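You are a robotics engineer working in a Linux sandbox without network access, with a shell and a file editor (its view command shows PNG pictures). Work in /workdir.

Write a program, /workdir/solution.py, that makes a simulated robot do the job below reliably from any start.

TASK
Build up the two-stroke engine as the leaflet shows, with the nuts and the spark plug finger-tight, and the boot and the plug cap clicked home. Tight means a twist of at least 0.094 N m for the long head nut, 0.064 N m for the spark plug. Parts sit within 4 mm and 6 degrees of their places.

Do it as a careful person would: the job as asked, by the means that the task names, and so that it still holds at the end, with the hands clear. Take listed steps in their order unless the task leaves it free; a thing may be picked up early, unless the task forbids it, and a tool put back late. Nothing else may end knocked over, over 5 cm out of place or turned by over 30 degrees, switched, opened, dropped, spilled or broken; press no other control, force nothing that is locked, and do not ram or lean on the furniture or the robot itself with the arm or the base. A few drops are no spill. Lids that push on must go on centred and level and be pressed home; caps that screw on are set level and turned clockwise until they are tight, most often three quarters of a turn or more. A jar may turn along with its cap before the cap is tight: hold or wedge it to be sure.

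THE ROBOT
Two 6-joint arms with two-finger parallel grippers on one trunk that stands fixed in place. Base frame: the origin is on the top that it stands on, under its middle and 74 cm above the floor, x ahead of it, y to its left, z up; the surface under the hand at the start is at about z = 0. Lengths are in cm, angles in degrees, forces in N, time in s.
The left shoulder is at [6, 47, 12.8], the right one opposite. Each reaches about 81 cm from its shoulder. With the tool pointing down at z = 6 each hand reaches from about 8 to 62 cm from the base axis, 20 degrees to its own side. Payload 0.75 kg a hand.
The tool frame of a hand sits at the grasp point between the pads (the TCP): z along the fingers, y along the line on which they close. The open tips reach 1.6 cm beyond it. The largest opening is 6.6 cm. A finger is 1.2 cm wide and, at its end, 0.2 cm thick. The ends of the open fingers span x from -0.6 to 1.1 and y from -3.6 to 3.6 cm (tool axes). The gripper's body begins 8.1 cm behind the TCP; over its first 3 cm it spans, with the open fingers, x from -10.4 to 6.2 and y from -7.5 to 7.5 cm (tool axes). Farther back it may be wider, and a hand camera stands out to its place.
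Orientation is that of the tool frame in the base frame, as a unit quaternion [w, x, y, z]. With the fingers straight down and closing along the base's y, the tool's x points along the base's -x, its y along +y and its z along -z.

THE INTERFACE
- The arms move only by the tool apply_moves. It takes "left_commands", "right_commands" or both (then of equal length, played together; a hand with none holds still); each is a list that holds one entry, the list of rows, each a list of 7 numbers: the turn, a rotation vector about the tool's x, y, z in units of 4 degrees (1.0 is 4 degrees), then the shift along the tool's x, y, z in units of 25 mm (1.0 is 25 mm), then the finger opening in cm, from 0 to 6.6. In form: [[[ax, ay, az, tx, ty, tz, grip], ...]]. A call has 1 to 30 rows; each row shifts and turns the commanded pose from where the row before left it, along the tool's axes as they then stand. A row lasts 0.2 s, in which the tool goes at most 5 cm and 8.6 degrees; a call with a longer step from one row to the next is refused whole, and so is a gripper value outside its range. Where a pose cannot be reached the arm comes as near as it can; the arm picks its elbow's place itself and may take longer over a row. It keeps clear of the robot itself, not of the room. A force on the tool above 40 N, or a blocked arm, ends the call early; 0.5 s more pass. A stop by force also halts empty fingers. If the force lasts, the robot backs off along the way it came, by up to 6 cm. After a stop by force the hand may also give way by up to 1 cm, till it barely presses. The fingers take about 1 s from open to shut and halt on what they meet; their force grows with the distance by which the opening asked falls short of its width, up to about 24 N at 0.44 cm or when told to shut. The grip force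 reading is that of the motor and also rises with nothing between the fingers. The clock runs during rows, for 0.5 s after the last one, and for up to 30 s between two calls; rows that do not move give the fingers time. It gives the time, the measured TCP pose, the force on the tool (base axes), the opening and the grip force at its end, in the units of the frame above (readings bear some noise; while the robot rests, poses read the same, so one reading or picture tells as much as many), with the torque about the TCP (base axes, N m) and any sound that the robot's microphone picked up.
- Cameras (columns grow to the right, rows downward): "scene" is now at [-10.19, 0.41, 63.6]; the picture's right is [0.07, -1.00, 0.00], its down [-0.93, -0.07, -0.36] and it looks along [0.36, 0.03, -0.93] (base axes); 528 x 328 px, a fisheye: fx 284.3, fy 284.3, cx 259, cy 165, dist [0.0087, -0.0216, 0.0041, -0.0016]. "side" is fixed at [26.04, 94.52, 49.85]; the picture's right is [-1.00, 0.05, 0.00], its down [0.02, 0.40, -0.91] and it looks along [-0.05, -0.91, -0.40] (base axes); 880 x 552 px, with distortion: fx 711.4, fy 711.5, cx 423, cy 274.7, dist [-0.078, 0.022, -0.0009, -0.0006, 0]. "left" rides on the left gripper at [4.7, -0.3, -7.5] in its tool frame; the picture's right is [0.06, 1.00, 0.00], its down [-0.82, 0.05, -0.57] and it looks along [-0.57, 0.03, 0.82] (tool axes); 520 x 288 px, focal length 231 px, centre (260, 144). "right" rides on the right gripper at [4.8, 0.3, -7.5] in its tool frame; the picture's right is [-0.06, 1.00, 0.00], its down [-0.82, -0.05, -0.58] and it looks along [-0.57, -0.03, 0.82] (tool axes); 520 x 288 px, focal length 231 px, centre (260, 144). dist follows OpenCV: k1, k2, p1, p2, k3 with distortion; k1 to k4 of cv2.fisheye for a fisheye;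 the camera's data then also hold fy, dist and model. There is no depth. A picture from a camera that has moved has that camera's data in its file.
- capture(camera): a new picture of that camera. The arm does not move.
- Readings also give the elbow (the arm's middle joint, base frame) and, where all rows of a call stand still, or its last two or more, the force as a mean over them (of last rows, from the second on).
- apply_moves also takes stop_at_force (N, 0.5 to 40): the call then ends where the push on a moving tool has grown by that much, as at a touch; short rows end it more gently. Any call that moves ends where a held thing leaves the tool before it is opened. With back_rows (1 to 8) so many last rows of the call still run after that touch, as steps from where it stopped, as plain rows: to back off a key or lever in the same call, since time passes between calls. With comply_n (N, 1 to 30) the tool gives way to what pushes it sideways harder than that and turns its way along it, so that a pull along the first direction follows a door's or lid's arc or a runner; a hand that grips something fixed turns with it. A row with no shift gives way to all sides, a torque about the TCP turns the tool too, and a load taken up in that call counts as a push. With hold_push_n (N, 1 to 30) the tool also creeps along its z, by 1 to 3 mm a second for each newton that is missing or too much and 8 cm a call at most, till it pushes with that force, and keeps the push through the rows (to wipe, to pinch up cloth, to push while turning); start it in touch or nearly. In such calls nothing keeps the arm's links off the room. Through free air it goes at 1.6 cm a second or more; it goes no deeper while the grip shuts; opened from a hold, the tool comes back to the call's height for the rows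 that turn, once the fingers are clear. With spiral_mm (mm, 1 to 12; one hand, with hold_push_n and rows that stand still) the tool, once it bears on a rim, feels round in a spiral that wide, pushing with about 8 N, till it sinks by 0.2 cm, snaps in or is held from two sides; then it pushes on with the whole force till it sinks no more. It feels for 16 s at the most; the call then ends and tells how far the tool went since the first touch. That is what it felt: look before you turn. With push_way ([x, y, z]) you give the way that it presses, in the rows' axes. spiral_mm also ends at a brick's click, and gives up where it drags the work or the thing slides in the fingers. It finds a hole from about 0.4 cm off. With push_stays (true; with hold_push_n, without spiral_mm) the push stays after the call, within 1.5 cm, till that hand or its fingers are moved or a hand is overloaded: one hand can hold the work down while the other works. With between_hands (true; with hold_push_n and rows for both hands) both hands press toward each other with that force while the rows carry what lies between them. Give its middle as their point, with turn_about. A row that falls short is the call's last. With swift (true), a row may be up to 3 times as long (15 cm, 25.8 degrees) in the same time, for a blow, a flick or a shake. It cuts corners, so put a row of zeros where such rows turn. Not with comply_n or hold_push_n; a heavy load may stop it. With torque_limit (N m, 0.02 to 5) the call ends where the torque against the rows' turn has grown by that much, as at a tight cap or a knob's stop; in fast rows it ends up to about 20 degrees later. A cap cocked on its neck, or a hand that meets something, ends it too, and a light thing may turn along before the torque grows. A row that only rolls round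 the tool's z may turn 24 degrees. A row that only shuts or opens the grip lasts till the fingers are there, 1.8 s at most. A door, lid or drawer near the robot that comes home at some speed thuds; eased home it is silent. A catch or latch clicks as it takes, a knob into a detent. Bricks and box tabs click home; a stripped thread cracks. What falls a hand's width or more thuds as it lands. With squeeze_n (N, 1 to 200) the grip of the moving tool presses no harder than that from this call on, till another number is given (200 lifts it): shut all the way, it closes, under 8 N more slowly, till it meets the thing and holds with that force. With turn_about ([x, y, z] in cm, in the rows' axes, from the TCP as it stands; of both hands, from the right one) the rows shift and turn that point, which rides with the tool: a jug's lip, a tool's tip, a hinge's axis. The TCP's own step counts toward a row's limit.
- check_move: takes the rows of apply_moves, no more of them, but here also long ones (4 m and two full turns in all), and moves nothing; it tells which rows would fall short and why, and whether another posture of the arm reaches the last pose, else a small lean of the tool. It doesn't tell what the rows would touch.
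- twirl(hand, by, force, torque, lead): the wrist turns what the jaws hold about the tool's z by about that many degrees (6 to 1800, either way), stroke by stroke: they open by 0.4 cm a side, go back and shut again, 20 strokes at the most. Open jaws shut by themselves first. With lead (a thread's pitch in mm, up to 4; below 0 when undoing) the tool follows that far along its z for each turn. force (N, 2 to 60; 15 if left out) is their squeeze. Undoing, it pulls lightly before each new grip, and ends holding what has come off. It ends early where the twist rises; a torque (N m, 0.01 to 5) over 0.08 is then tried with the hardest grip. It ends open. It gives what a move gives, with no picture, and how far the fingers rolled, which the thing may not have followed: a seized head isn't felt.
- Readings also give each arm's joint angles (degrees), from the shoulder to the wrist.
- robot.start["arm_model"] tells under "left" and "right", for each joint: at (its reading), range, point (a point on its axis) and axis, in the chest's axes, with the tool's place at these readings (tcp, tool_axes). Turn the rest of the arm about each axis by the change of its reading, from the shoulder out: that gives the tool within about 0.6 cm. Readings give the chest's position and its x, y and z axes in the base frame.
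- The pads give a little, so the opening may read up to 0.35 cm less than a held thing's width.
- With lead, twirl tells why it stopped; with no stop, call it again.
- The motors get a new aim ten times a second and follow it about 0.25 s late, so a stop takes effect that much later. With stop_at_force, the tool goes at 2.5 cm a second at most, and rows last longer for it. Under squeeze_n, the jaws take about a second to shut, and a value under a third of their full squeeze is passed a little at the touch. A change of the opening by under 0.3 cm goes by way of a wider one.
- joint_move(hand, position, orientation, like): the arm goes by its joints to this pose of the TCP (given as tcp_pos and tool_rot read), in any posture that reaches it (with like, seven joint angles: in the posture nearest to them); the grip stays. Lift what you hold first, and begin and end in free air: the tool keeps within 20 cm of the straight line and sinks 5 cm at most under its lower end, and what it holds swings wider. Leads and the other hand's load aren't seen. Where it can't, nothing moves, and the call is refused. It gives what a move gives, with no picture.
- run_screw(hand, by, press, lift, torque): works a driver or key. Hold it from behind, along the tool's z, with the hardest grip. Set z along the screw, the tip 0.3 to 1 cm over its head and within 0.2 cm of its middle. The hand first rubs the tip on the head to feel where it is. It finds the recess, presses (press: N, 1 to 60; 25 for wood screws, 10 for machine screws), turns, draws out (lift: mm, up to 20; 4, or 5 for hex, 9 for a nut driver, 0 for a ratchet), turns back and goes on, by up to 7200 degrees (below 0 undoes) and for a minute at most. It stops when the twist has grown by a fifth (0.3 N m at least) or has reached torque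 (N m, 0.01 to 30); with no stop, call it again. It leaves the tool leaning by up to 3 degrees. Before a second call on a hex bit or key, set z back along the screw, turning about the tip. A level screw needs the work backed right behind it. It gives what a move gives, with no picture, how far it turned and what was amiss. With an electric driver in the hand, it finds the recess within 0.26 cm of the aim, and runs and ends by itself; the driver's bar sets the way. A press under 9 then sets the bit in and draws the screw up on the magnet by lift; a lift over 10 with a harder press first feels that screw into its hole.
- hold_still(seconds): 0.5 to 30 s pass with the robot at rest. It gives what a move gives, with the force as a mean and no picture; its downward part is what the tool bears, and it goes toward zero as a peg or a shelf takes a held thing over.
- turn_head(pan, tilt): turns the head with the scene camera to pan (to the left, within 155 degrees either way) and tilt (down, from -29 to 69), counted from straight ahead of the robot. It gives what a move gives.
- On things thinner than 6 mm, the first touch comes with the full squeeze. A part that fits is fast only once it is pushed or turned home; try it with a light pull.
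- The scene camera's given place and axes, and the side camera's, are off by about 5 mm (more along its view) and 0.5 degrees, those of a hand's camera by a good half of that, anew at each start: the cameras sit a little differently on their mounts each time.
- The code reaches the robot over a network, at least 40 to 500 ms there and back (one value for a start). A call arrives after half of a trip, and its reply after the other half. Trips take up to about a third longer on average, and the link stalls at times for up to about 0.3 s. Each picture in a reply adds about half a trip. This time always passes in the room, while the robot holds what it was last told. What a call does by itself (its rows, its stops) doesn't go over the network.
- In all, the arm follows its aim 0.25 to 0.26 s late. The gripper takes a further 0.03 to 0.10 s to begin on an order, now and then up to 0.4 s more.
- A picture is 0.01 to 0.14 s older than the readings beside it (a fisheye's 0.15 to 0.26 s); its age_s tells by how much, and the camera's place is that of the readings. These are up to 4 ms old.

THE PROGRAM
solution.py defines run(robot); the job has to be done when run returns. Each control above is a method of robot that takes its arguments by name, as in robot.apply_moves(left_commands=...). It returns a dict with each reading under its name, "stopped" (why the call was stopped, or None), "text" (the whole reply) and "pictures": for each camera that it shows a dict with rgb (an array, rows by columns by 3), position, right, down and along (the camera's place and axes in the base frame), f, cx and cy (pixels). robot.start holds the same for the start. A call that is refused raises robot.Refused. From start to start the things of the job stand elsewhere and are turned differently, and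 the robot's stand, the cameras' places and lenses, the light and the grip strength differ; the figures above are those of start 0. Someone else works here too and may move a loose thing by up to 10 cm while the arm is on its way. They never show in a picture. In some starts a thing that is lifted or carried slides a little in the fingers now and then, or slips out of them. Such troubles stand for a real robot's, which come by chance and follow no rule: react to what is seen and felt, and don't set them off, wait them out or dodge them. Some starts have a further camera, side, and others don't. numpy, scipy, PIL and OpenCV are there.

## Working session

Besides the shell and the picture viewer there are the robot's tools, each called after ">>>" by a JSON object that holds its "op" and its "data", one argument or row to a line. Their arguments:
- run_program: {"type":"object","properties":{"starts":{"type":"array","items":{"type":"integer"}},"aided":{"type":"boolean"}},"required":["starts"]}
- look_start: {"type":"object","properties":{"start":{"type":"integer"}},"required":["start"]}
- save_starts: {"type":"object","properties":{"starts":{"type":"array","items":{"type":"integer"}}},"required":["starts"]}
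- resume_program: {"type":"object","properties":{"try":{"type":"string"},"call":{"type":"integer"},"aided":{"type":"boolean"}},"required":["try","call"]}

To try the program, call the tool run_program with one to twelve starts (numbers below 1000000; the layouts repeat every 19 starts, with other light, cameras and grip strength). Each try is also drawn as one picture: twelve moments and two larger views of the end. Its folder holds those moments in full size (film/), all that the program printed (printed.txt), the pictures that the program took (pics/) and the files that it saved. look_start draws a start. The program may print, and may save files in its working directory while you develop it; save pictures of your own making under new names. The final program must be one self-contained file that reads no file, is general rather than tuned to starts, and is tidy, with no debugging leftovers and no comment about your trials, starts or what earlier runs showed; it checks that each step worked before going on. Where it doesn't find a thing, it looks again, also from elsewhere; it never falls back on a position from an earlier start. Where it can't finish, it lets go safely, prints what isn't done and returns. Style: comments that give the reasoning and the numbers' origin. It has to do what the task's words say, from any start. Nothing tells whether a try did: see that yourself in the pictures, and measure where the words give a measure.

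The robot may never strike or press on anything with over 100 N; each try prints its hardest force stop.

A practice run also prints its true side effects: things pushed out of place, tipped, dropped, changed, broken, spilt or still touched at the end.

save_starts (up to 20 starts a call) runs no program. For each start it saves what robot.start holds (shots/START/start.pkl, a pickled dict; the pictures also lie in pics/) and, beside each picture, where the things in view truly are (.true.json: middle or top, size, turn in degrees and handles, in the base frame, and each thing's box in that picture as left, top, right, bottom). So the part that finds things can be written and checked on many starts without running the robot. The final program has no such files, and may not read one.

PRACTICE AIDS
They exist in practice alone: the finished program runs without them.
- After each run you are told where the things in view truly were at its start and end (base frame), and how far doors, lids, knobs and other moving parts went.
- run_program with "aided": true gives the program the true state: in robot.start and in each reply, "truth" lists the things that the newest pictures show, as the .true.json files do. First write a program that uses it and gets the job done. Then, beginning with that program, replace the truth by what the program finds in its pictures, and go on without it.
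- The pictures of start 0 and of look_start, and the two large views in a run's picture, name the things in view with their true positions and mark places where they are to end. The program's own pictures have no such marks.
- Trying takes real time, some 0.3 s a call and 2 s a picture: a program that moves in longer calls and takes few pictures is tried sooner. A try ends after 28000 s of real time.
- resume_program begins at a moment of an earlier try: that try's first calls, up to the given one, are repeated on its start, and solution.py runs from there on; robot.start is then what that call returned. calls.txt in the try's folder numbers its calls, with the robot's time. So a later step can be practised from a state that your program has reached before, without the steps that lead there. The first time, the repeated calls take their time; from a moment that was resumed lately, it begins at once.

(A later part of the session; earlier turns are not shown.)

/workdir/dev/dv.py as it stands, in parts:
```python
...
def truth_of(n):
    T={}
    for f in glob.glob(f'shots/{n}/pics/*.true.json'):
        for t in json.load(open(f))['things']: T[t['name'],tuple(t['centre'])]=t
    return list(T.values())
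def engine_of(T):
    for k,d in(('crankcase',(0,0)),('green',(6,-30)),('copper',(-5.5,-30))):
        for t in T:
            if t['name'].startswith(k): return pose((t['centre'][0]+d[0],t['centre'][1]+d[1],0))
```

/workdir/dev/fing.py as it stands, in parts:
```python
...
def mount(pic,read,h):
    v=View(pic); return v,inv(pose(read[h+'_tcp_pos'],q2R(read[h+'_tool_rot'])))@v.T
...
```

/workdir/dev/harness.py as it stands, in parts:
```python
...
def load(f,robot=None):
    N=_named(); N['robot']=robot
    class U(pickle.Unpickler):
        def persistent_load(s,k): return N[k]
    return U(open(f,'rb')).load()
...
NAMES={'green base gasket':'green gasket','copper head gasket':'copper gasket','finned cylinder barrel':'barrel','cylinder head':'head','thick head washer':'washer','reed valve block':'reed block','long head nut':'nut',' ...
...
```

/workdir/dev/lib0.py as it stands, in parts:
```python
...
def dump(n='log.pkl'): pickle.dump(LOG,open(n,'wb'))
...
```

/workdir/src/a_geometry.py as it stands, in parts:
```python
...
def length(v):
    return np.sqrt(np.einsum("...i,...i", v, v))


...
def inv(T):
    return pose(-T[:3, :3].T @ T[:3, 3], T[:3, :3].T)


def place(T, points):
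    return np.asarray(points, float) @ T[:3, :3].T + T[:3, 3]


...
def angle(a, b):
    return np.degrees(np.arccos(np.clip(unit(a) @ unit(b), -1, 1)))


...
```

```bash
cd /workdir; sed -n '/===== spark plug/,$p' runs/017_start87/log.txt | cut -c1-210 | head -36; echo; sed -n '/===== nut/,$p' runs/017_start84/log.txt | grep -v "turn True\|seed" | cut -c1-200 | awk '/===== nut \(-2.1, 2.5\)/{f=1} f||/MISHAP|=====/' | head -120
```

```text
[589 1600s] ===== spark plug (0, 0) real 3091 ('MB', 214, 239)
[589 1600s] plan spark plug right [2.39] lean 50 final True [3.48 2.38] 
[593 1613s] make_out spark plug 0.64 [ 45.02 -23.18 4.21] [([44.5, -23.0, 4.3], -103.0, 0)]
[595 1616s] make_out spark plug 0.65 [ 45.02 -23.18 4.21] [([44.5, -23.0, 4.3], -103.0, 0)]
[598 1623s] width 0.92 32.7 of 1.08 [-0.03 0.01 -0.11 -0.23 0.14 0.02]
[600 1626s] in hand 0.54 [ 45.03 -23.16 9.23] 0.6 [([44.5, -23.0, 9.2], -103.0, 0)] w 0.92
[600 1626s] plan spark plug right [1.18] lean 50 final True [0. 2.22] 
[603 1637s]  jumped spark plug 0.47 0.54 [-0.01 0.89 -0.05 -9.16 0.4 2.47]
[603 1637s] in hand 0.54 [34.95 5.97 25.67] 8.8 [([34.6, 6.4, 25.8], -14.0, 0)] w 0.9
[605 1641s]  jumped spark plug 0.34 0.44 [ 0.09 1.01 -0.1 -11.82 0.33 -1.34]
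[605 1641s] in hand 0.44 [35.02 6.19 24.28] 12.0 [([34.8, 6.8, 24.8], -12.0, 8)] w 0.89
[610 1651s] aim 0 [ 0.01 -0.02 0.02 -0.76 0.83 6.07]
[611 1653s] set on [ 0.13 0. 0.57 -1.37 1.29 5.82]
[613 1658s] pulled 0.51 0.3
[615 1664s]  jumped spark plug 0.31 0.37 [ 0.03 0.65 -0.55 -7.57 -1.14 -1.65]
[615 1664s] in hand 0.37 [34.84 5.95 24.22] 7.8 [([34.8, 6.8, 24.9], -15.0, 20)] w 0.89
[621 1676s] aim 1 [-0.08 -0. 0.24 -2.43 2.57 1.02]
[622 1678s] set on [ 0.08 -0.11 0.49 -2.56 2.15 -4.01]
[624 1683s] pulled 0.47 0.22
[628 1689s]  jumped spark plug 0.16 0.27 [-0.05 0.48 -0.05 -3.12 8.24 14.72]
[628 1689s] make_out spark plug 0.27 [34.93 6.19 23.29] 
[630 1694s]  jumped spark plug 0.31 0.37 [ 0.04 0.03 0.13 0.55 -1.98 7.23]
[630 1694s] make_out spark plug 0.37 [35.05 6.02 23.07] 
[630 1694s] seated [-0.35 0.01 -0.07] 7.7 0.0 
[630 1694s] ok False
[630 1694s] screw spark plug left 0 -160 -490
[635 1716s] turn True True 328 368 w 0.86 T [-0.01 -0.08 0.13] 
[637 1727s] turn True True 330 698 w 0.69 T [-0.04 -0.12 0.1 ] 
[639 1737s] turn True True 330 1028 w 0.79 T [-0.02 -0.05 0.08] 
[641 1744s] turn True True 117 1145 w 0.78 T [-0.05 -0.02 0.06] 
[643 1756s] MISHAP Trouble('the jaws find nothing to turn') ['build_in', 'screw_home']
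[648 1765s]  jumped spark plug 0.4 0.63 [-0.25 0.04 -0.15 2.96 -2.2 16.33]
[648 1765s] make_out spark plug 0.63 [34.99 6.33 23.12] 
[648 1765s] seated [-0.21 0.22 -0.02] 4.3 0.0 
[650 1770s] make_out spark plug -0.11 [35. 6.34 23.12] 
[652 1774s] make_out spark plug 0.14 [34.99 6.34 23.11] 

[341 741s] ===== nut (2.1, 2.5) real 1291 ('MB', 231, 257)
[439 948s] MISHAP Trouble('its thread does not catch') ['build_in', 'run', 'start_thread']
[472 1018s] MISHAP Trouble('the left wrist would have to flip') ['build_in', 'run', 'start_thread', 'lift_off', 'line', 'follow']
[489 1057s] MISHAP Trouble('it is not where it was') ['build_in', 'fetch', 'approach']
[545 1217s] ===== nut (-2.1, -2.5) real 2227 ('MB', 231, 257)
[594 1383s] ===== nut (2.1, -2.5) real 2584 ('MB', 231, 257)
[651 1547s] MISHAP Trouble('it is not where it was') ['build_in', 'fetch', 'approach']
[762 1887s] ===== nut (-2.1, 2.5) real 3534 ('MB', 228, 257)
[766 1899s] look_into 0.137424534721101 [23.9 -5.45 1.71] [-0.26 -0.96 0.1 ] 
[768 1902s]  jumped nut 0.16 0.33 [-0.25 -0.01 0.09 0.49 -3.56 1.89]
[768 1902s] look_into 0.33255685329825607 [24.08 -5.5 1.71] [-0.32 -0.94 0.11] 
[768 1902s] nut end 0.89 166.74219 141.59375
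[768 1902s] plan nut right [10.82] lean 60 final True [3.89 2.59] 
[770 1906s] make_out nut 0.33 [23.98 -5.37 1.54] 
[772 1910s] make_out nut 0.36 [23.98 -5.38 1.56] 
[772 1910s] plan nut right [10.5] lean 60 final True [3.89 2.59] 
[774 1915s] make_out nut 0.34 [23.98 -5.38 1.56] 
[776 1918s] make_out nut 0.27 [23.99 -5.37 1.52] 
[776 1918s] nut end 0.78 70.86133 69.53418
[779 1924s] width 0.95 32.7 of 1.49 [ 0.27 -0.13 -0.02 0.19 -0.42 -0.09]
[779 1924s] MISHAP Trouble('the jaws closed to 0.95 cm') ['build_in', 'fetch', 'pick']
[784 1932s]  jumped nut -0.1 0.36 [ 0.23 0.22 0.3 -2.2 -2.47 2.06]
[784 1932s] look_into 0.35737451027847295 [23.83 -4.97 1.58] [-0.34 -0.94 0.08] 
[784 1932s] nut end 0.89 143.33057 112.48779
[784 1932s] plan nut left [10.61] lean 75 final True [3.89 2.59] 
[788 1948s]  jumped nut 0.27 0.38 [ 0.26 -0.41 -0.06 0.49 3.79 -1.76]
[788 1948s] make_out nut 0.38 [23.54 -5.36 1.57] 
[790 1952s] make_out nut 0.36 [23.56 -5.35 1.52] 
[790 1952s] nut end 0.61 98.97266 97.28125
[797 1963s] width 0.94 32.7 of 1.49 [ 0.04 -0.01 -0.07 -0.22 -0.01 0.04]
[797 1963s] MISHAP Trouble('the jaws closed to 0.94 cm') ['build_in', 'fetch', 'pick']
[804 1982s]  jumped nut 0.17 0.33 [-0.02 -0.44 -0.92 -1.26 -2.54 -0.03]
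[804 1982s] look_into 0.33272622131645974 [23.27 -6.04 1.31] [-0.31 -0.94 0.12] 
[804 1982s] nut end 0.88 177.20117 105.74365
[804 1982s] plan nut left [14.38 23.35] lean 80 final True [3.89 2.29] 
[808 2014s]  jumped nut 0.33 0.42 [ 0.06 0.48 0.83 1.52 3.02 -1.68]
[808 2014s] make_out nut 0.42 [23.47 -5.27 1.24] 
[808 2014s] plan nut left [13.38 21.17] lean 80 final True [3.89 2.59] 
[810 2027s] make_out nut 0.4 [23.47 -5.29 1.21] 
[812 2030s] make_out nut 0.39 [23.47 -5.3 1.18] 
[812 2030s] nut end 0.54 116.31543 112.63672
[815 2036s] width 0.92 32.9 of 1.49 [-0.04 0.04 -0.06 -0.12 0.29 -0.05]
[815 2036s] MISHAP Trouble('the jaws closed to 0.92 cm') ['build_in', 'fetch', 'pick']
[822 2055s]  jumped nut 0.09 0.35 [ 0.09 -0.42 -0.23 1.67 0.05 -0.04]
[822 2055s] look_into 0.34732825813161966 [23.24 -5.71 0.99] [-0.25 -0.94 0.21] 
[822 2055s] nut end 0.92 183.875 112.549805
[822 2055s] plan nut left [24.07 34.38] lean 80 final True [3.89 2.59] 
[826 2082s] make_out nut 0.43 [23.4 -5.21 0.66] 
[826 2082s] MISHAP Trouble('no grip can be found') ['build_in', 'fetch', 'plan_move']
[832 2100s]  jumped nut 0.33 0.43 [-0.07 -0. -0.27 -1.72 4.89 -2.25]
[832 2100s] look_into 0.4293059232894763 [23.53 -5.35 0.65] [-0.16 -0.97 0.19] 
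[832 2100s] nut end 0.92 230.47949 129.75293
[832 2100s] MISHAP Trouble('no grip can be found') ['build_in', 'fetch', 'plan_move']
[836 2106s] look_into 0.0 [23.53 -5.35 0.65] [-0.16 -0.97 0.19] 
[838 2109s] look_into 0.0 [23.53 -5.35 0.65] [-0.16 -0.97 0.19] 
[842 2122s] look_into 0.2942521191368706 [23.48 -5.7 0.87] [-0.16 -0.96 0.21] 
[842 2122s] nut end -0.66 117.930664 106.00391
[842 2122s] MISHAP Trouble('no grip can be found') ['build_in', 'fetch', 'plan_move']
[847 2138s] look_into 0.0 [23.48 -5.7 0.87] [ 0.16 0.96 -0.21] 
[849 2141s]  jumped nut 0.25 0.46 [ 0.42 0.07 -0.11 0.12 -4.74 1.63]
[849 2141s] look_into 0.46105115053948054 [23.17 -5.57 0.9 ] [ 0.25 0.94 -0.22] 
[849 2141s] nut end -0.94 238.07031 138.96387
[849 2141s] MISHAP Trouble('no grip can be found') ['build_in', 'fetch', 'plan_move']
[853 2147s] look_into 0.24795993975047345 [23.17 -5.57 0.9 ] [-0.24 -0.94 0.22] 
[855 2150s] look_into 0.26033436856799147 [23.11 -5.62 0.88] [-0.26 -0.94 0.21] 
[855 2150s] nut end 0.88 130.33398 107.3916
[855 2150s] MISHAP Trouble('no grip can be found') ['build_in', 'fetch', 'plan_move']
```

```bash
cd /workdir; python dev/show.py 017_start87 600,603,605,615,628,630 2 2 100 0 420 288; cat dev/show.py | head -30
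```

```text
600 {'spark plug': 0.54, 'bench': 0.81, 'plug cap': 0.84}
603 {'spark plug': 0.54, 'crankcase': 0.58, 'bench': 0.64, 'leaflet': 0.91, 'head': 0.6}
605 {'spark plug': 0.44, 'crankcase': 0.7, 'bench': 0.63, 'leaflet': 0.9, 'head': 0.55}
615 {'spark plug': 0.37, 'crankcase': 0.8, 'bench': 0.59, 'leaflet': 0.86, 'head': 0.59, 'barrel': 0.6, 'copper gasket': 0.64}
628 {'crankcase': 0.49, 'leaflet': 0.91, 'head': 0.62, 'barrel': 0.22, 'copper gasket': 0.79, 'spark plug': 0.27}
630 {'crankcase': 0.6, 'bench': 0.66, 'leaflet': 0.88, 'barrel': 0.64, 'head': 0.58, 'copper gasket': 0.75, 'spark plug': 0.37}
# show.py run n1,n2,.. [scale cols x0 y0 x1 y1] ; prefix n with r for the raw picture
exec(open('dev/dv.py').read()); exec(open('dev/harness.py').read())
def view_of(d):
    if isinstance(d,View): return d
    T=d['T']; p=dict(rgb=d['rgb'],f=d['f'][0],fy=d['f'][1],cx=d['centre'][0]+.5,cy=d['centre'][1]+.5,position=T[:3,3],right=T[:3,0],down=T[:3,1],along=T[:3,2])
    if d['fisheye'] is not None: p.update(model='fisheye',dist=d['fisheye'])
    return View(p)
if __name__=='__main__' and len(sys.argv)>2:
    run=sys.argv[1]; sc=float(sys.argv[3]) if len(sys.argv)>3 else 1.3; cols=int(sys.argv[4]) if len(sys.argv)>4 else 3; crop=list(map(int,sys.argv[5:9])) or None
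    have=sorted(int(f.split('post')[1][:-4]) for f in glob.glob(f'runs/{run}/dbg/post*')); idx=[]
    for t in sys.argv[2].split(','):
        raw=t[0]=='r'; t=t.lstrip('r'); a,b=(t.split('-')*2)[:2]; idx+=[(n,raw) for n in have if int(a)<=n<=int(b)]
    ims=[]
    for n,raw in idx:
        v=view_of(load(f'runs/{run}/dbg/pre{n}.pkl')[4]); d=load(f'runs/{run}/dbg/post{n}.pkl')
        ims.append(draw(v,[] if raw else d['items'],sc,crop or (0,0,520,288),tag=str(n)))
        if not raw: print(n,{k:round(s,2) for k,s in d['scores'].items() })
    sheet(ims,cols)
```

View /workdir/dev/v.png

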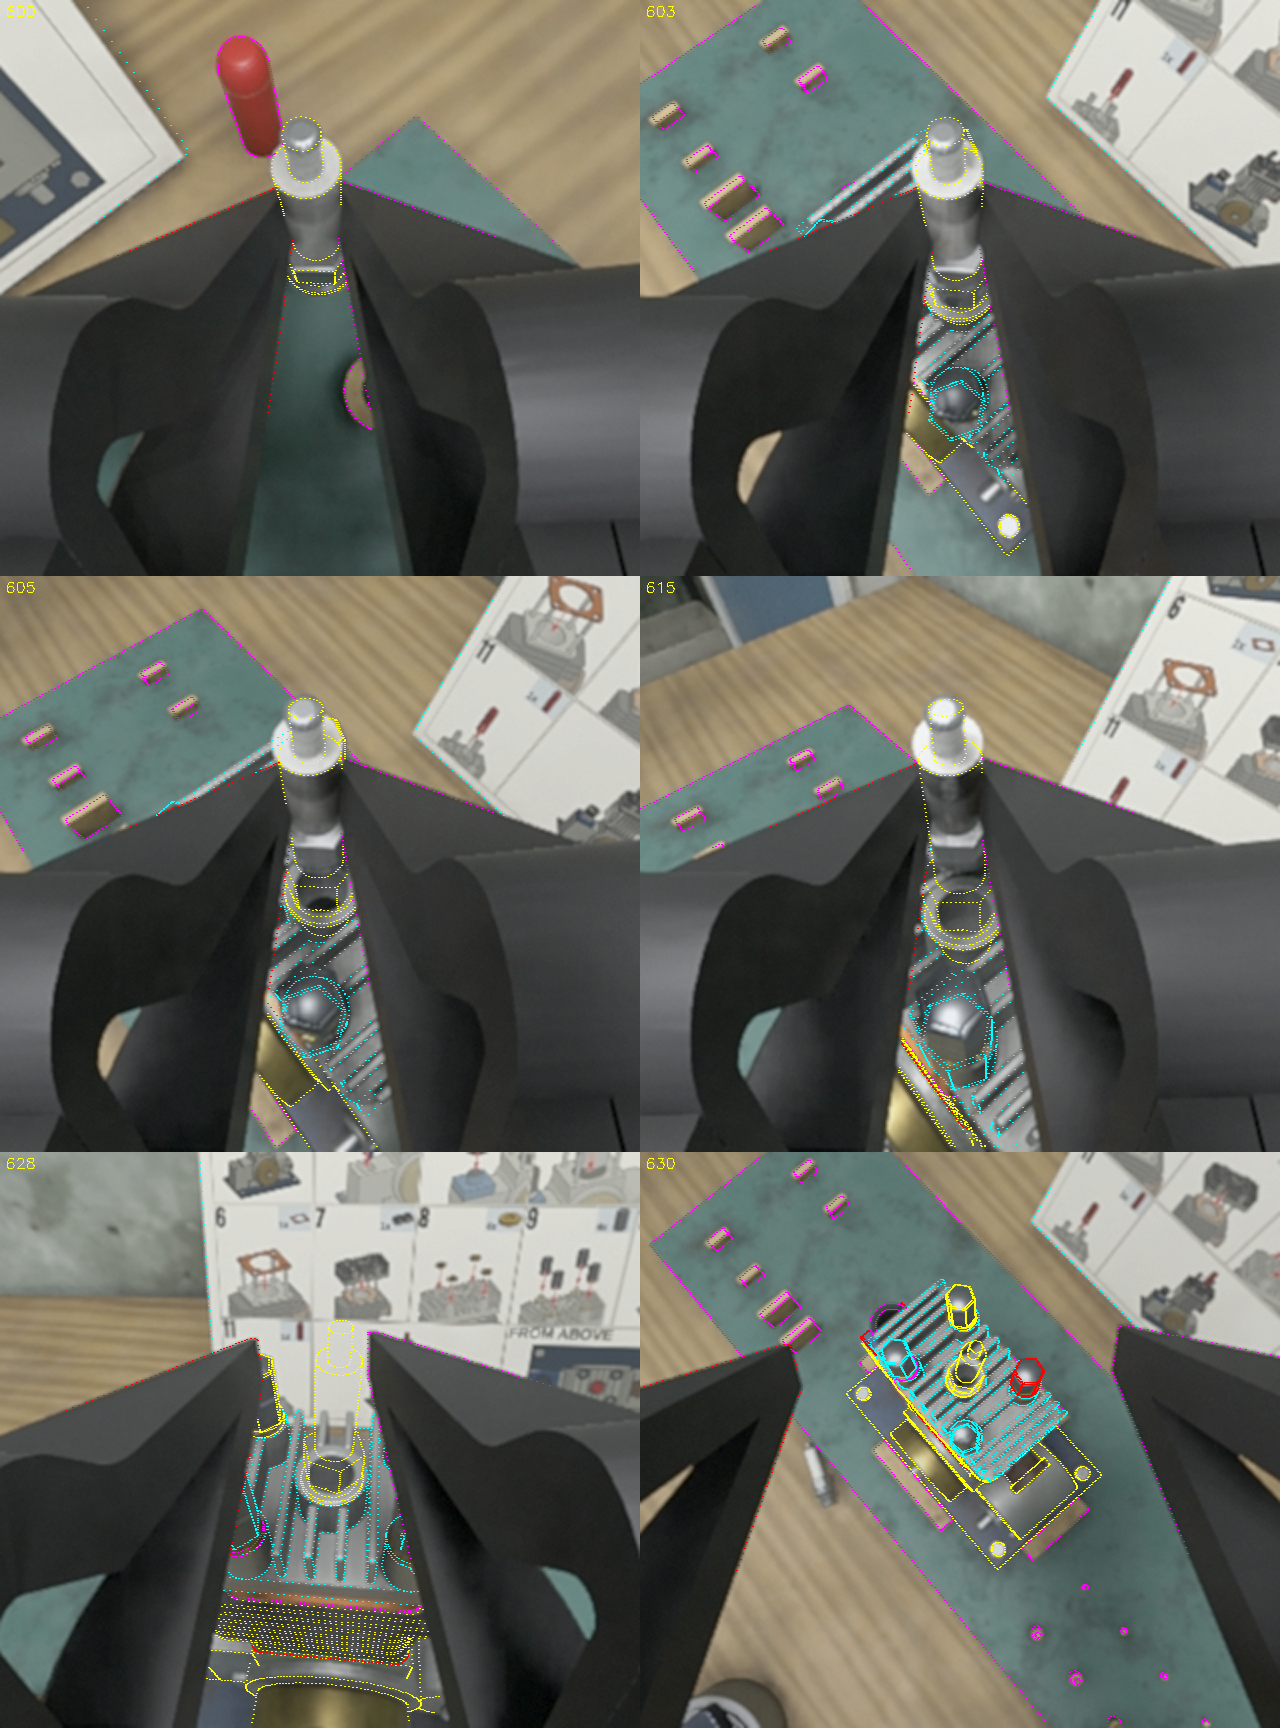

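```bash
cd /workdir; sed -n '/===== nut (2.1, 2.5)/,/===== nut (-2.1, -2.5)/p' runs/017_start84/log.txt | grep -v "turn True" | cut -c1-190 | head -100
```

```text
[341 741s] ===== nut (2.1, 2.5) real 1291 ('MB', 231, 257)
[341 741s] plan nut left [1.78] lean 15 final True [3.89 2.79] 
[344 757s] make_out nut 0.58 [14.68 -7.27 1.17] [([14.6, -7.8, 1.2], 17.0, 0)]
[346 760s] make_out nut 0.66 [14.68 -7.27 1.17] [([14.6, -7.8, 1.2], 17.0, 0)]
[346 760s] nut end 0.99 223.74902 116.26367
[350 767s] width 1.4 32.6 of 1.49 [ 0.04 0.02 -0.02 -0.15 0.06 -0.11]
[352 770s] in hand 0.58 [14.75 -7.32 5.84] 1.3 [([14.6, -7.8, 5.8], 17.0, 0)] w 1.4
[352 770s] plan nut left [0.57] lean 13 final True [0. 2.7] 
[355 779s]  jumped nut 0.28 0.43 [ 0.05 -1.13 0.09 -4.3 -5.17 12.86]
[355 779s] in hand 0.43 [37.44 9.65 24.71] 4.0 [([36.2, 8.9, 25.2], -166.0, 2)] w 1.4
[357 783s]  jumped nut 0.19 0.54 [-0.02 -0.47 1.05 -2.95 1.58 -4.48]
[357 783s] in hand 0.54 [36.77 9.6 23.29] 2.8 w 1.4
[363 793s] aim 0 [ 0.03 -0.15 0.1 -0.61 1. 2.18]
[364 794s] set on [-0.1 0.09 0.43 0.01 1.3 4.35]
[366 799s] pulled -0.46 0.49
[368 805s] in hand 0.58 [36.58 9.48 23.76] 0.7 w 1.4
[374 815s] aim 1 [-0.14 0.15 -0.05 0.88 1.13 1.32]
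[375 816s] set on [-0.12 -0.03 0.61 -0.12 0.87 5.31]
[377 820s] pulled -0.25 0.42
[379 827s]  jumped nut 0.49 0.57 [ -0.01 -0.12 0.88 -1.69 3.54 -12.48]
[379 827s] in hand 0.57 [36.58 9.5 23.35] 1.9 w 1.4
[385 836s] aim 2 [-0.04 0.04 0.09 -0.14 1.4 3.9 ]
[386 838s] set on [-0.09 0.17 0.66 0.12 1.64 6.64]
[388 842s] pulled -0.2 0.31
[390 848s] in hand 0.56 [36.63 9.54 23.56] 0.8 w 1.4
[396 858s] aim 3 [-0.17 0.16 -0.05 0.53 0.09 1.28]
[397 859s] set on [0.06 0.18 0.47 0.58 0.03 3.29]
[399 864s] pulled -0.51 0.23
[401 870s] in hand 0.51 [36.65 9.57 23.71] 1.1 w 1.4
[405 877s] aim 4 [-0. 0.03 -0.03 0.85 0.04 1.95]
[406 878s] set on [-0.23 0.22 0.46 1.06 0.41 4.97]
[408 882s] pulled -0.37 0.32
[410 889s] in hand 0.55 [36.5 9.6 23.85] 1.2 w 1.4
[412 892s] aim 5 [ 0.03 -0. -0.06 0.63 0.66 2.89]
[413 894s] set on [0.01 0.17 0.55 0.85 1.05 4.48]
[415 898s] pulled -0.28 0.33
[417 905s] in hand 0.57 [36.65 9.6 23.78] 1.1 w 1.4
[423 914s] aim 6 [-0.07 0.07 -0.06 0.7 -0.11 3.64]
[424 915s] set on [-0.09 0.27 0.53 0.65 0.08 6.64]
[426 920s] pulled -0.37 0.36
[428 926s] in hand 0.49 [36.57 9.7 23.77] 2.3 w 1.4
[434 935s] aim 7 [0.01 0.18 0.01 0.63 0.42 0.51]
[435 937s] set on [-0.25 0.04 0.19 1.08 1.33 2.06]
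[437 941s] pulled -0.68 0.4
[439 948s]  jumped nut 0.46 0.64 [-0.13 -0.43 0.92 0.52 2.86 -8.43]
[439 948s] in hand 0.64 [36.56 9.64 23.27] 0.3 w 1.4
[439 948s] MISHAP Trouble('its thread does not catch') ['build_in', 'run', 'start_thread']
[441 952s] plan nut left [1.73] lean 22 final True [0. 2.7] 
[444 963s]  jumped nut 0.31 0.39 [-0.01 0.24 -0.12 -1.34 -2.46 10.05]
[444 963s] in hand 0.39 [36.66 9.76 24.95] 1.4 w 1.4
[446 967s] in hand 0.42 [36.78 9.58 23.94] 0.5 w 1.4
[447 969s] aim 0 [-0.01 0.04 -0.05 -0.07 0.14 -0.09]
[448 970s] set on [ 0.04 0.1 0.67 0.55 0.24 -0.48]
[450 975s] pulled -0.03 0.56
[453 983s]  jumped nut 0.43 0.61 [-0.19 -0.16 0.85 0.74 -1.3 0.99]
[453 983s] in hand 0.61 [36.79 9.66 23.3 ] 1.4 w 1.4
[459 992s] aim 1 [-0.26 0.11 -0.07 0.88 0.62 -0.61]
[460 993s] set on [-0.23 0.16 0.42 1.86 1.17 -1.04]
[462 998s] pulled -0.27 0.59
[465 1006s]  jumped nut 0.35 0.5 [-0.1 -0.25 0.36 -0.8 -4.13 17. ]
[465 1006s] in hand 0.5 [36.73 9.63 23.51] 0.3 w 1.4
[469 1012s] aim 2 [ -0.02 0.01 0.09 -0.59 1.32 -14.18]
[470 1014s] set on [ -0.19 0.08 0.18 0.54 2.48 -14.66]
[472 1018s] pulled -0.52 0.5
[472 1018s] MISHAP Trouble('the left wrist would have to flip') ['build_in', 'run', 'start_thread', 'lift_off', 'line', 'follow']
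[474 1022s] plan nut left [9.6] lean 21 final False [0. 3.8] (array([16. , -0. , -0.02]), 0)
[477 1032s]  jumped nut 0.02 0.3 [ -0.07 2.02 0.11 -12.86 -3.5 11.45]
[477 1032s] in hand 0.3 [16.25 1.96 5.21] 12.3 w 1.4
[483 1043s]  jumped nut 0.06 0.4 [ 1.36 -0.14 -0.64 -0.38 -1.05 6.25]
[483 1043s] set down 0.4 [14.7 -0.18 1.22] 0.8 [([13.7, -1.2, 0.7], 112.0, 90)]
[483 1043s] plan nut left [1.77] lean 10 final True [3.69 2.79] 
[485 1050s]  jumped nut 0.23 0.33 [ 0.1 0.39 -0.4 -1.18 -0.6 0.23]
[485 1050s] make_out nut 0.33 [14.54 -0.37 1.3 ] [([13.7, -1.2, 0.7], 112.0, 90)]
[487 1054s]  jumped nut 0.18 0.28 [ 0.13 -0.03 -0.96 0.99 0.88 0.66]
[487 1054s] make_out nut 0.28 [14.72 -0.29 1.34] [([13.7, -1.2, 0.7], 112.0, 90)]
[489 1057s]  jumped nut 0.05 0.26 [-0.4 -0.54 0.25 -0.41 -2.02 1.62]
[489 1057s] make_out nut 0.26 [14.35 0.23 1.27] 
[489 1057s] MISHAP Trouble('it is not where it was') ['build_in', 'fetch', 'approach']
[491 1060s] plan nut left [7.3] lean -25 final True [3.69 2.59] 
[493 1066s] make_out nut 0.48 [ 35.68 -10.77 2.03] [([35.5, -11.3, 2.1], -23.0, 0)]
[495 1070s] make_out nut 0.4 [ 35.68 -10.77 2.02] [([35.5, -11.3, 2.1], -23.0, 0)]
[495 1070s] nut end 0.72 55.189453 65.94873
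[502 1081s] width 1.25 33.3 of 1.29 [ 0.05 -0.09 0.14 -0.43 -0.1 -0.05]
[504 1084s] in hand 0.29 [ 35.79 -10.77 6.63] 1.3 [([35.6, -11.3, 6.6], -23.0, 0)] w 1.25
[504 1084s] plan nut left [4.95] lean -25 final True [0. 2.55] 
[507 1092s] in hand 0.43 [36.55 9.14 24.87] 0.3 [([36.4, 8.7, 24.9], -60.0, 1)] w 1.25
[509 1095s]  jumped nut 0.36 0.41 [-0. -0. 0.01 -1.04 0.24 -0.7 ]
[509 1095s] in hand 0.41 [36.56 9.61 23.79] 0.8 [([36.4, 9.2, 23.8], -60.0, 1)] w 1.25
[511 1098s] aim 0 [ 0. 0.02 0.05 -0.6 -0.2 -1.28]
[512 1100s] set on [-0.01 0.06 0.55 -0. 0.53 -0.82]
[514 1104s] pulled 0.44 0.01
[518 1109s] make_out nut 0.55 [36.75 9.54 23.07] [([36.6, 9.0, 23.0], -101.0, 0)]
[518 1109s] seated [0.04 0.07 0.55] 0.2 0.0 [([36.6, 9.0, 23.0], -101.0, 0)]
[518 1109s] ok True
[518 1109s] screw nut left 0 -160 -490
[538 1203s] turn False True 159 2168 w 1.24 T [0.11 0. 0.24] [([36.6, 9.0, 22.4], -69.0, 0)]
[540 1211s]  stopped in row 4 (left hand): the torque grew by the amount asked; the commanded pose is now the measured one
[540 1211s] turn False False 10 2179 w 1.22 T [-0.12 -0.02 -0.16] [([36.6, 9.0, 22.4], -79.0, 0)]
[541 1212s]  stopped in row 4 (left hand): the torque grew by the amount asked; the commanded pose is now the measured one
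[541 1212s] turn False False 1 2180 w 1.22 T [-0.13 -0.02 -0.14] [([36.6, 9.0, 22.4], -80.0, 0)]
```

```bash
cd /workdir; python dev/show.py 017_start84 352,355,357,368,r355,r357 2 2 140 20 380 220
```

```text
352 {'nut': 0.58, 'crankcase': 0.66, 'bench': 0.77}
355 {'nut': 0.43, 'crankcase': 0.62, 'bench': 0.73, 'head': 0.51, 'barrel': 0.54, 'green gasket': 0.67}
357 {'nut': 0.54, 'crankcase': 0.64, 'bench': 0.74, 'head': 0.56}
368 {'nut': 0.58, 'crankcase': 0.61, 'bench': 0.72, 'head': 0.53}
```

View /workdir/dev/v.png

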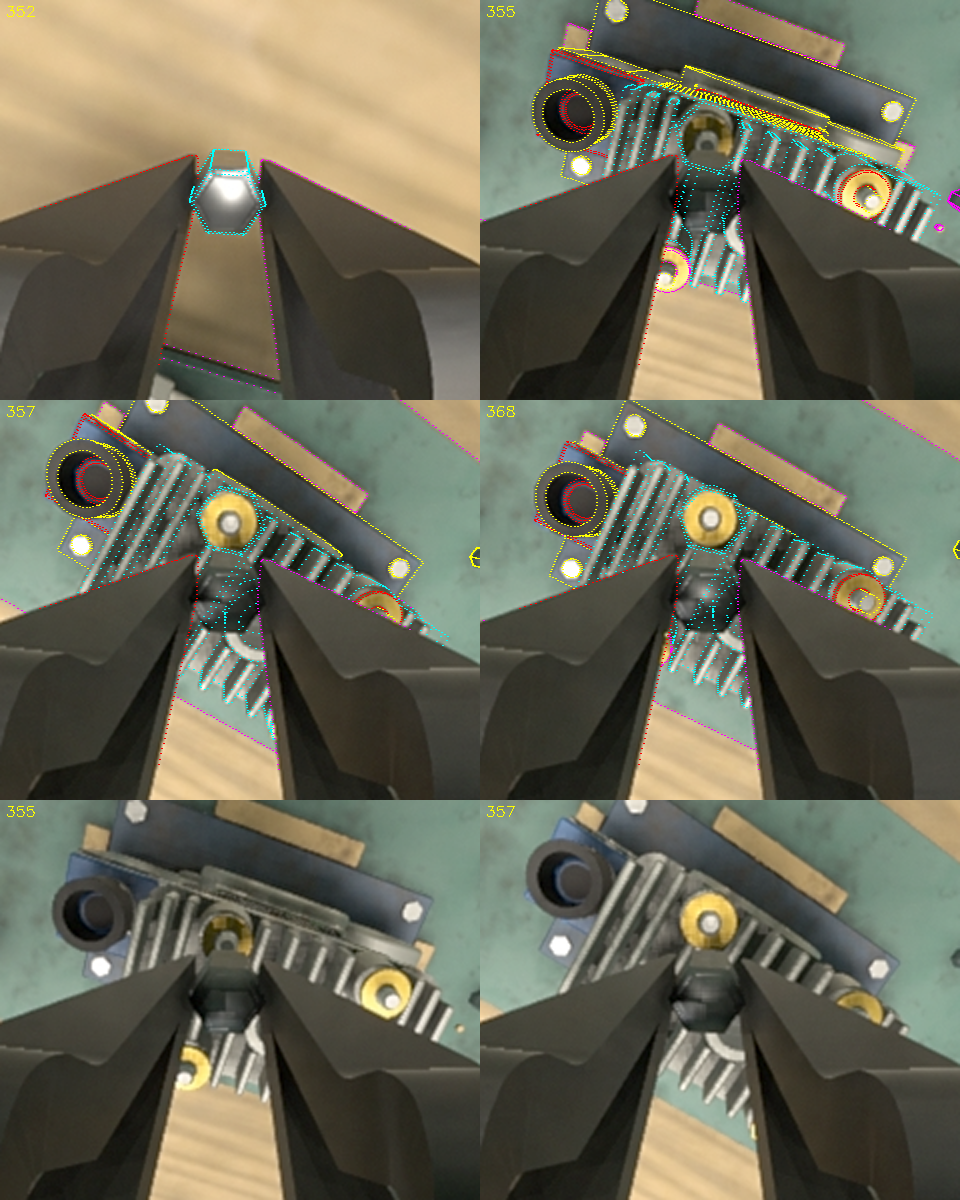

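```bash
cd /workdir; cat dev/x6.py | head -40; cat dev/dv.py | head -30; ls runs | grep -c 01[567]_; du -sh runs; df -h . | tail -1
```

```text
exec(open('dev/show.py').read().split("if __name__")[0])
import re
def truth(d,name,near):
    c=[np.array(t['centre']) for t in d['truth'] if NAMES.get(t['name'])==name]
    return min(c,key=lambda p:length(p-near)) if c else None
for run in sys.argv[1:]:
    have=sorted(int(f.split('post')[1][:-4]) for f in glob.glob(f'runs/{run}/dbg/post*')); prior=None; pre=None
    E=engine_of(truth_of(int(run.split('start')[1])%19))[:3,3]
    rows=[]
    for n in have:
        if n<60: continue
        sc,arm,a,k,v=load(f'runs/{run}/dbg/pre{n}.pkl'); d=load(f'runs/{run}/dbg/post{n}.pkl')
        if arm is None: continue
        p=arm.load
        if p is None:
            prior=None
            w=list((a[0] if a and a[0] else {}))
            if w and not w[0].built_in:
                i=sc.things.index(w[0]); T=sc.bench.T@inv(d['items'][0][1])@d['items'][i][1]; t=truth(d,w[0].name,w[0].middle)
                pre=place(T,w[0].shape.middle)[2]-t[2] if t is not None else None
            continue
        if prior is None: prior=p.value.copy(); cnt=0
        i=sc.things.index(p); C=d['items'][i][1]; K=inv(d['items'][1][1]); m=place(K@C,p.shape.middle)
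        if length(m[:2]-(0,8.4 if p.name in('boot','reed block') else 0))>5 or m[2]<8: continue
        cnt+=1
        if cnt!=2: continue
        t=truth(d,p.name,p.middle)
        if t is None: continue
        ck=[np.array(x['centre']) for x in d['truth'] if x['name'].startswith('crankcase')]
        e=m-(t-E); los=unit(m-K[:3,3]); m0=place(K@inv(arm.mount.value)@prior,p.shape.middle)
        if p.name in('nut','washer','spark plug','plug cap','boot'): print(run,n,p.name[:6],'los',los,'post',e,'%.2f'%(e@los),' prior',m0-(t-E),'%.2f'%((m0-t+E)@los),'pre z %.2f'%pre, ck[0][:2]-E[:2] if ck else '')
import sys,pickle,time,json,glob
for f in sorted(glob.glob('src/[a-z]_*.py')): exec(compile(open(f).read(),f,'exec'))
np.set_printoptions(suppress=True,linewidth=200,precision=2)
def q2R(q): return Rotation.from_quat([q[1],q[2],q[3],q[0]]).as_matrix()
def draw(view,items,sc=1.8,crop=None,gam=.75,tag=''):
    im=(255*(view.rgb[:,:,::-1]/255.)**gam).astype(np.uint8); x0=y0=0
    if crop: x0,y0,x1,y1=crop; im=im[y0:y1,x0:x1]
    im=cv2.resize(im,None,fx=sc,fy=sc,interpolation=cv2.INTER_CUBIC)
    for j,(sh,T) in enumerate(items):
        o=Outline(view,sh,T,items[:j]+items[j+1:],limit=5000)
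        for u,v in ((o.seen(T)[1]-(x0,y0)+.5)*sc-.5)[o.weight>0]:
            u,v=int(round(u)),int(round(v))
            if 0<=u and 0<=v: im[v:v+1,u:u+2]=[(255,0,255),(0,255,255),(255,255,0),(0,0,255)][j%4]
    cv2.putText(im,tag,(5,16),0,.5,(0,255,255),1)
    return im
def sheet(ims,cols,f='dev/v.png'):
    ims=list(ims)
    while len(ims)%cols: ims.append(ims[0]*0)
    cv2.imwrite(f,np.vstack([np.hstack(ims[i:i+cols]) for i in range(0,len(ims),cols)]))
class Par(dict): pass
def truth_of(n):
    T={}
    for f in glob.glob(f'shots/{n}/pics/*.true.json'):
        for t in json.load(open(f))['things']: T[t['name'],tuple(t['centre'])]=t
    return list(T.values())
def engine_of(T):
    for k,d in(('crankcase',(0,0)),('green',(6,-30)),('copper',(-5.5,-30))):
        for t in T:
            if t['name'].startswith(k): return pose((t['centre'][0]+d[0],t['centre'][1]+d[1],0))
36
6.9G	runs
/dev/vda        252G  8.6G   73G  11% /
```

```bash
cd /workdir; cat > dev/x7.py <<'EOF'
# in-hand dataset: true slide since the pick, and what the fit did
exec(open('dev/show.py').read().split("if __name__")[0])
rows=[]
for run in sys.argv[1:]:
    have=sorted(int(f.split('post')[1][:-4]) for f in glob.glob(f'runs/{run}/dbg/post*')); prior=None
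    E=engine_of(truth_of(int(run.split('start')[1])%19))
    for n in have:
        if n<55: continue
        try: sc,arm,a,k,v=load(f'runs/{run}/dbg/pre{n}.pkl'); d=load(f'runs/{run}/dbg/post{n}.pkl')
        except Exception as e: continue
        p=arm and arm.load
        if not p: prior=None; continue
        if prior is None: prior=p.value.copy(); cnt=0; ep=n
        cnt+=1; i=sc.things.index(p); B=d['items'][0][1]   # bench in camera
        tool=E@inv(B)@inv(arm.mount.value)   # true-frame tool pose
        post=arm.mount.value@d['items'][i][1]
        c=[t for t in d['truth'] or [] if NAMES.get(t['name'])==p.name]
        m0=place(tool@prior,p.shape.middle)
        t=min(c,key=lambda t:length(np.array(t['centre'])-m0)) if c else None
        if t is None or length(np.array(t['centre'])-m0)>2.5: t=None
        rows.append(dict(run=run,n=n,ep=ep,cnt=cnt,name=p.name,tool=tool,prior=prior,pre=p.value.copy(),post=post,true=t and np.array(t['centre']),tilt=t and t['tilt'],score=d['scores'].get(p.name,0),middle=p.shape.middle))
pickle.dump(rows,open('dev/x7.pkl','wb')); print(len(rows))
EOF
time python dev/x7.py $(ls runs | grep '01[67]_'); cat > dev/x8.py <<'EOF'
exec(open('dev/dv.py').read())
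R=pickle.load(open('dev/x7.pkl','rb'))
import itertools
for (run,ep),g in itertools.groupby(R,lambda r:(r['run'],r['ep'])):
    g=[r for r in g if r['true'] is not None and r['cnt']<=3]; out=[]; big=False; first=None
    for r in g:
        s=r['true']-place(r['tool']@r['prior'],r['middle']); e=place(r['tool']@r['post'],r['middle'])-r['true']; j=place(r['tool']@r['post'],r['middle'])-place(r['tool']@r['pre'],r['middle'])
        dt=r['tilt']-angle((r['tool']@r['prior'])[:3,2],Z); jt=angle(r['pre'][:3,2],r['post'][:3,2])
        big|=length(s)>.38 or abs(dt)>4 or length(j)>.3 or jt>4
        out.append(f"  {r['n']} slide{s} t{dt:.0f} | jump{j} t{jt:.0f} s{r['score']:.2f}")
    if big: print(run[2:],g[0]['name'],*out,sep='\n' if 0 else '')
EOF
python dev/x8.py | sed 's/\[ */[/g; s/  */ /g' | cut -c1-260
```

```text
1082
6_start57reed block 75 slide[0.02 -0.09 0.02] t-3 | jump[0.04 -0.03 0.03] t0 s0.79 78 slide[0.03 -0.21 -0.27] t1 | jump[-0.03 -0.09 -0.34] t2 s0.80 80 slide[0.03 -0.23 -0.24] t-0 | jump[-0. 0. -0.] t0 s0.80
6_start57nut 492 slide[-0.15 -0.02 -0.02] t-5 | jump[-0. 0.01 -0.01] t0 s0.45 495 slide[0.02 0.15 -0.03] t8 | jump[0.03 0.06 -0.04] t7 s0.54 497 slide[0.02 0.14 -0.08] t-6 | jump[-0. 0. -0.01] t0 s0.51
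6_start64spark plug 645 slide[-0.05 -0.09 0.11] t-1 | jump[-0. 0.01 0. ] t1 s0.60 647 slide[-0.05 -0.01 0.06] t-4 | jump[0.01 -0.09 0.22] t3 s0.73 649 slide[-0.04 -0.11 -0.03] t-5 | jump[0. -0.01 0.04] t0 s0.72
6_start70barrel 139 slide[0.48 -1.36 -0.04] t0 | jump[0. 0.01 -0. ] t0 s0.76 142 slide[-0.07 1.5 -0.09] t-0 | jump[0. -0.01 -0. ] t0 s0.73
6_start70barrel 159 slide[-0.01 1.54 -0. ] t-0 | jump[0. -0.05 -0.01] t1 s0.82 162 slide[-0.03 1.59 -0.13] t0 | jump[-0. 0. -0.] t0 s0.81 164 slide[-0.05 1.54 -0.11] t0 | jump[-0. 0. -0.] t0 s0.81
6_start70nut 590 slide[-0.03 0.41 -0.09] t-0 | jump[-0. 0.03 -0.02] t1 s0.42 593 slide[0. 0.32 -0.15] t0 | jump[0. 0.02 -0.01] t1 s0.65 595 slide[0. 0.37 -0.17] t0 | jump[0. 0.01 -0.01] t0 s0.65
6_start70spark plug 647 slide[-0.03 0.08 0.17] t-2 | jump[0.03 0.02 0.06] t1 s0.38 650 slide[-0.09 -0.03 -0.17] t1 | jump[0.25 0.22 0.25] t3 s0.50 652 slide[-0.12 -0.09 -0.13] t-2 | jump[-0. 0.01 -0.01] t0 s0.45
6_start73reed block 82 slide[-0.05 0.05 -0. ] t0 | jump[-0.01 0.05 -0.03] t1 s0.53 85 slide[-0.02 -0.11 -0.23] t2 | jump[-0.02 -0.25 -0.35] t2 s0.67 87 slide[0.01 -0.12 -0.26] t1 | jump[-0.04 0.05 0.32] t6 s0.74
6_start73reed block 175 slide[0.27 -0.17 0.28] t12 | jump[0.03 -0.03 0.05] t1 s0.56 178 slide[0.04 0.41 -0.23] t9 | jump[0.06 0.4 -0.44] t11 s0.75 180 slide[0.03 0.4 -0.3 ] t-11 | jump[0.01 0. 0. ] t0 s0.79
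6_start73reed block 276 slide[-0.19 -0.3 0.13] t7 | jump[-0.03 -0.02 -0.04] t0 s0.57 279 slide[-0.04 0.11 -0.46] t2 | jump[0.03 0.26 -0.13] t5 s0.75 281 slide[0.15 -0. -0.32] t-2 | jump[-0.06 -0.12 -0.26] t2 s0.82
6_start73reed block 389 slide[-0.31 0.46 0.43] t19 | jump[-0.02 0.03 0.07] t0 s0.43 391 slide[0.05 0.62 -0.28] t20 | jump[0.01 0.21 -0.21] t9 s0.64 393 slide[0.08 0.65 -0.33] t1 | jump[0.01 -0.01 -0. ] t0 s0.68
6_start73reed block 503 slide[0.12 -0.44 -0.06] t7 | jump[0.39 -0.57 -0.09] t8 s0.62 506 slide[0.01 0.06 -0.5 ] t-7 | jump[-0.01 -0.02 -0.01] t0 s0.77 508 slide[0. 0.11 -0.44] t-6 | jump[-0.01 -0.01 -0. ] t0 s0.74
6_start73reed block 704 slide[-0.37 -0.22 0.07] t8 | jump[-0.29 -0.22 0.26] t10 s0.56 707 slide[0.05 0.19 -0.35] t-7 | jump[0.01 -0.09 -0.12] t2 s0.75 709 slide[0.07 0.22 -0.26] t-6 | jump[0.01 0.02 0.04] t0 s0.75
6_start74nut 559 slide[-0.01 0.06 0.11] t-2 | jump[0. -0.01 -0.01] t0 s0.38 561 slide[0.13 -0.06 0.14] t1 | jump[0.05 0.01 0.05] t1 s0.34 563 slide[0.05 -0.08 0.16] t0 | jump[0.4 0.16 -0.16] t0 s0.37
7_start77nut 528 slide[0.05 0.1 0.02] t-2 | jump[0.03 0.04 0.12] t2 s0.71 531 slide[0.29 -0.17 -0.02] t-2 | jump[0.11 -0.09 -0.32] t3 s0.50 533 slide[0.19 -0.19 -0.02] t1 | jump[0.01 -0.01 0.05] t0 s0.50
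7_start79boot 100 slide[0.07 -0.03 0.38] t4 | jump[0.07 -0. 0.18] t4 s0.82 103 slide[-0.13 0.01 0.34] t-2 | jump[-0.01 0.01 0.08] t0 s0.78 105 slide[-0.09 -0.09 0.38] t-3 | jump[-0.02 0. 0.05] t0 s0.77
7_start79head 211 slide[0.04 0.18 0.02] t-0 | jump[0.03 0.03 0.02] t0 s0.77 214 slide[0.09 -0.02 -0.58] t-0 | jump[0. -0.05 -0.59] t1 s0.76 216 slide[0.17 -0.1 -0.64] t1 | jump[-0. 0. -0.] t0 s0.74
7_start79washer 265 slide[0. -0.04 0.03] t-0 | jump[-0.02 -0.04 -0.01] t0 s0.82 268 slide[0.07 0.01 -0.04] t-0 | jump[0.03 -0.03 -0.06] t5 s0.85 270 slide[0.04 -0.01 -0. ] t-0 | jump[-0.01 -0.01 -0.03] t1 s0.84
7_start79nut 523 slide[0.15 -0.04 0.05] t-4 | jump[0.02 -0.02 -0. ] t2 s0.58 526 slide[-0.03 -0.07 0.07] t0 | jump[-0.04 -0.05 0.14] t3 s0.49 528 slide[0.03 -0.03 0.14] t-4 | jump[-0.01 -0.01 0.01] t0 s0.56
7_start79nut 679 slide[-0.01 0.09 -0.02] t-2 | jump[0. 0.01 0.01] t0 s0.47 682 slide[0.16 0.01 -0. ] t2 | jump[0.44 0.25 -0.5 ] t1 s0.38 684 slide[0.12 -0.01 -0.06] t0 | jump[-0.06 -0.01 0.3 ] t2 s0.28
7_start79nut 885 slide[0.29 -0.5 -0.66] t91 | jump[0.54 -1.04 -0.71] t2 s0.31 888 slide[-0.24 0.58 -0.88] t89 | jump[0.03 -0.01 -0.5 ] t1 s0.27 890 slide[-0.21 0.57 -0.86] t89 | jump[-0. -0. 0.] t0 s0.15
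7_start84nut 352 slide[0.01 0.04 -0.08] t-1 | jump[0.01 0. -0.02] t2 s0.58 355 slide[-0.04 0.07 -0.04] t0 | jump[1.06 0.28 -0.49] t4 s0.43 357 slide[0.03 -0.01 -0.1 ] t1 | jump[0.18 0.11 -0.86] t3 s0.54
7_start86barrel 153 slide[-0.06 -0.02 -0.01] t0 | jump[0. 0. 0.01] t0 s0.67 156 slide[-0.04 -0.25 -0.51] t1 | jump[-0. -0.24 -0.45] t2 s0.77 158 slide[-0.04 -0.18 -0.54] t-1 | jump[-0. 0. -0.] t0 s0.78
7_start87spark plug 600 slide[-0.02 0.03 0.02] t-1 | jump[-0.01 0.01 0.06] t0 s0.54 603 slide[-0.04 0.03 -0.03] t-0 | jump[-0.21 -0.26 -0.21] t9 s0.54 605 slide[-0.05 -0.02 -0.08] t-1 | jump[-0.16 -0.24 -0.38] t12 s0.44
7_start89nut 385 slide[-0.01 0.05 -0.68] t1 | jump[0.04 0. -0.05] t0 s0.45 388 slide[0.03 0.06 -0.57] t2 | jump[0. 0.01 -0.04] t1 s0.51 390 slide[-0.03 0.07 -0.59] t0 | jump[0.01 -0.01 -0.02] t0 s0.46
7_start91nut 365 slide[0.01 -0.06 0.03] t-0 | jump[-0.12 0.13 -0.21] t5 s0.53 368 slide[0. 0. 0.02] t0 | jump[0.02 -0.01 0.08] t2 s0.59 370 slide[-0.01 0.08 0.03] t-0 | jump[-0.01 0.03 0.02] t1 s0.56
7_start91nut 470 slide[0. 0.01 -1.18] t1 | jump[-0.09 0.03 -0.63] t1 s0.63 472 slide[0.09 -0.08 -1.27] t0 | jump[0.02 0.03 -0.13] t0 s0.41 474 slide[0.04 0. -1.27] t0 | jump[-0. 0.01 -0.09] t0 s0.48
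real	0m28.659s
user	0m18.085s
sys	0m2.869s
```

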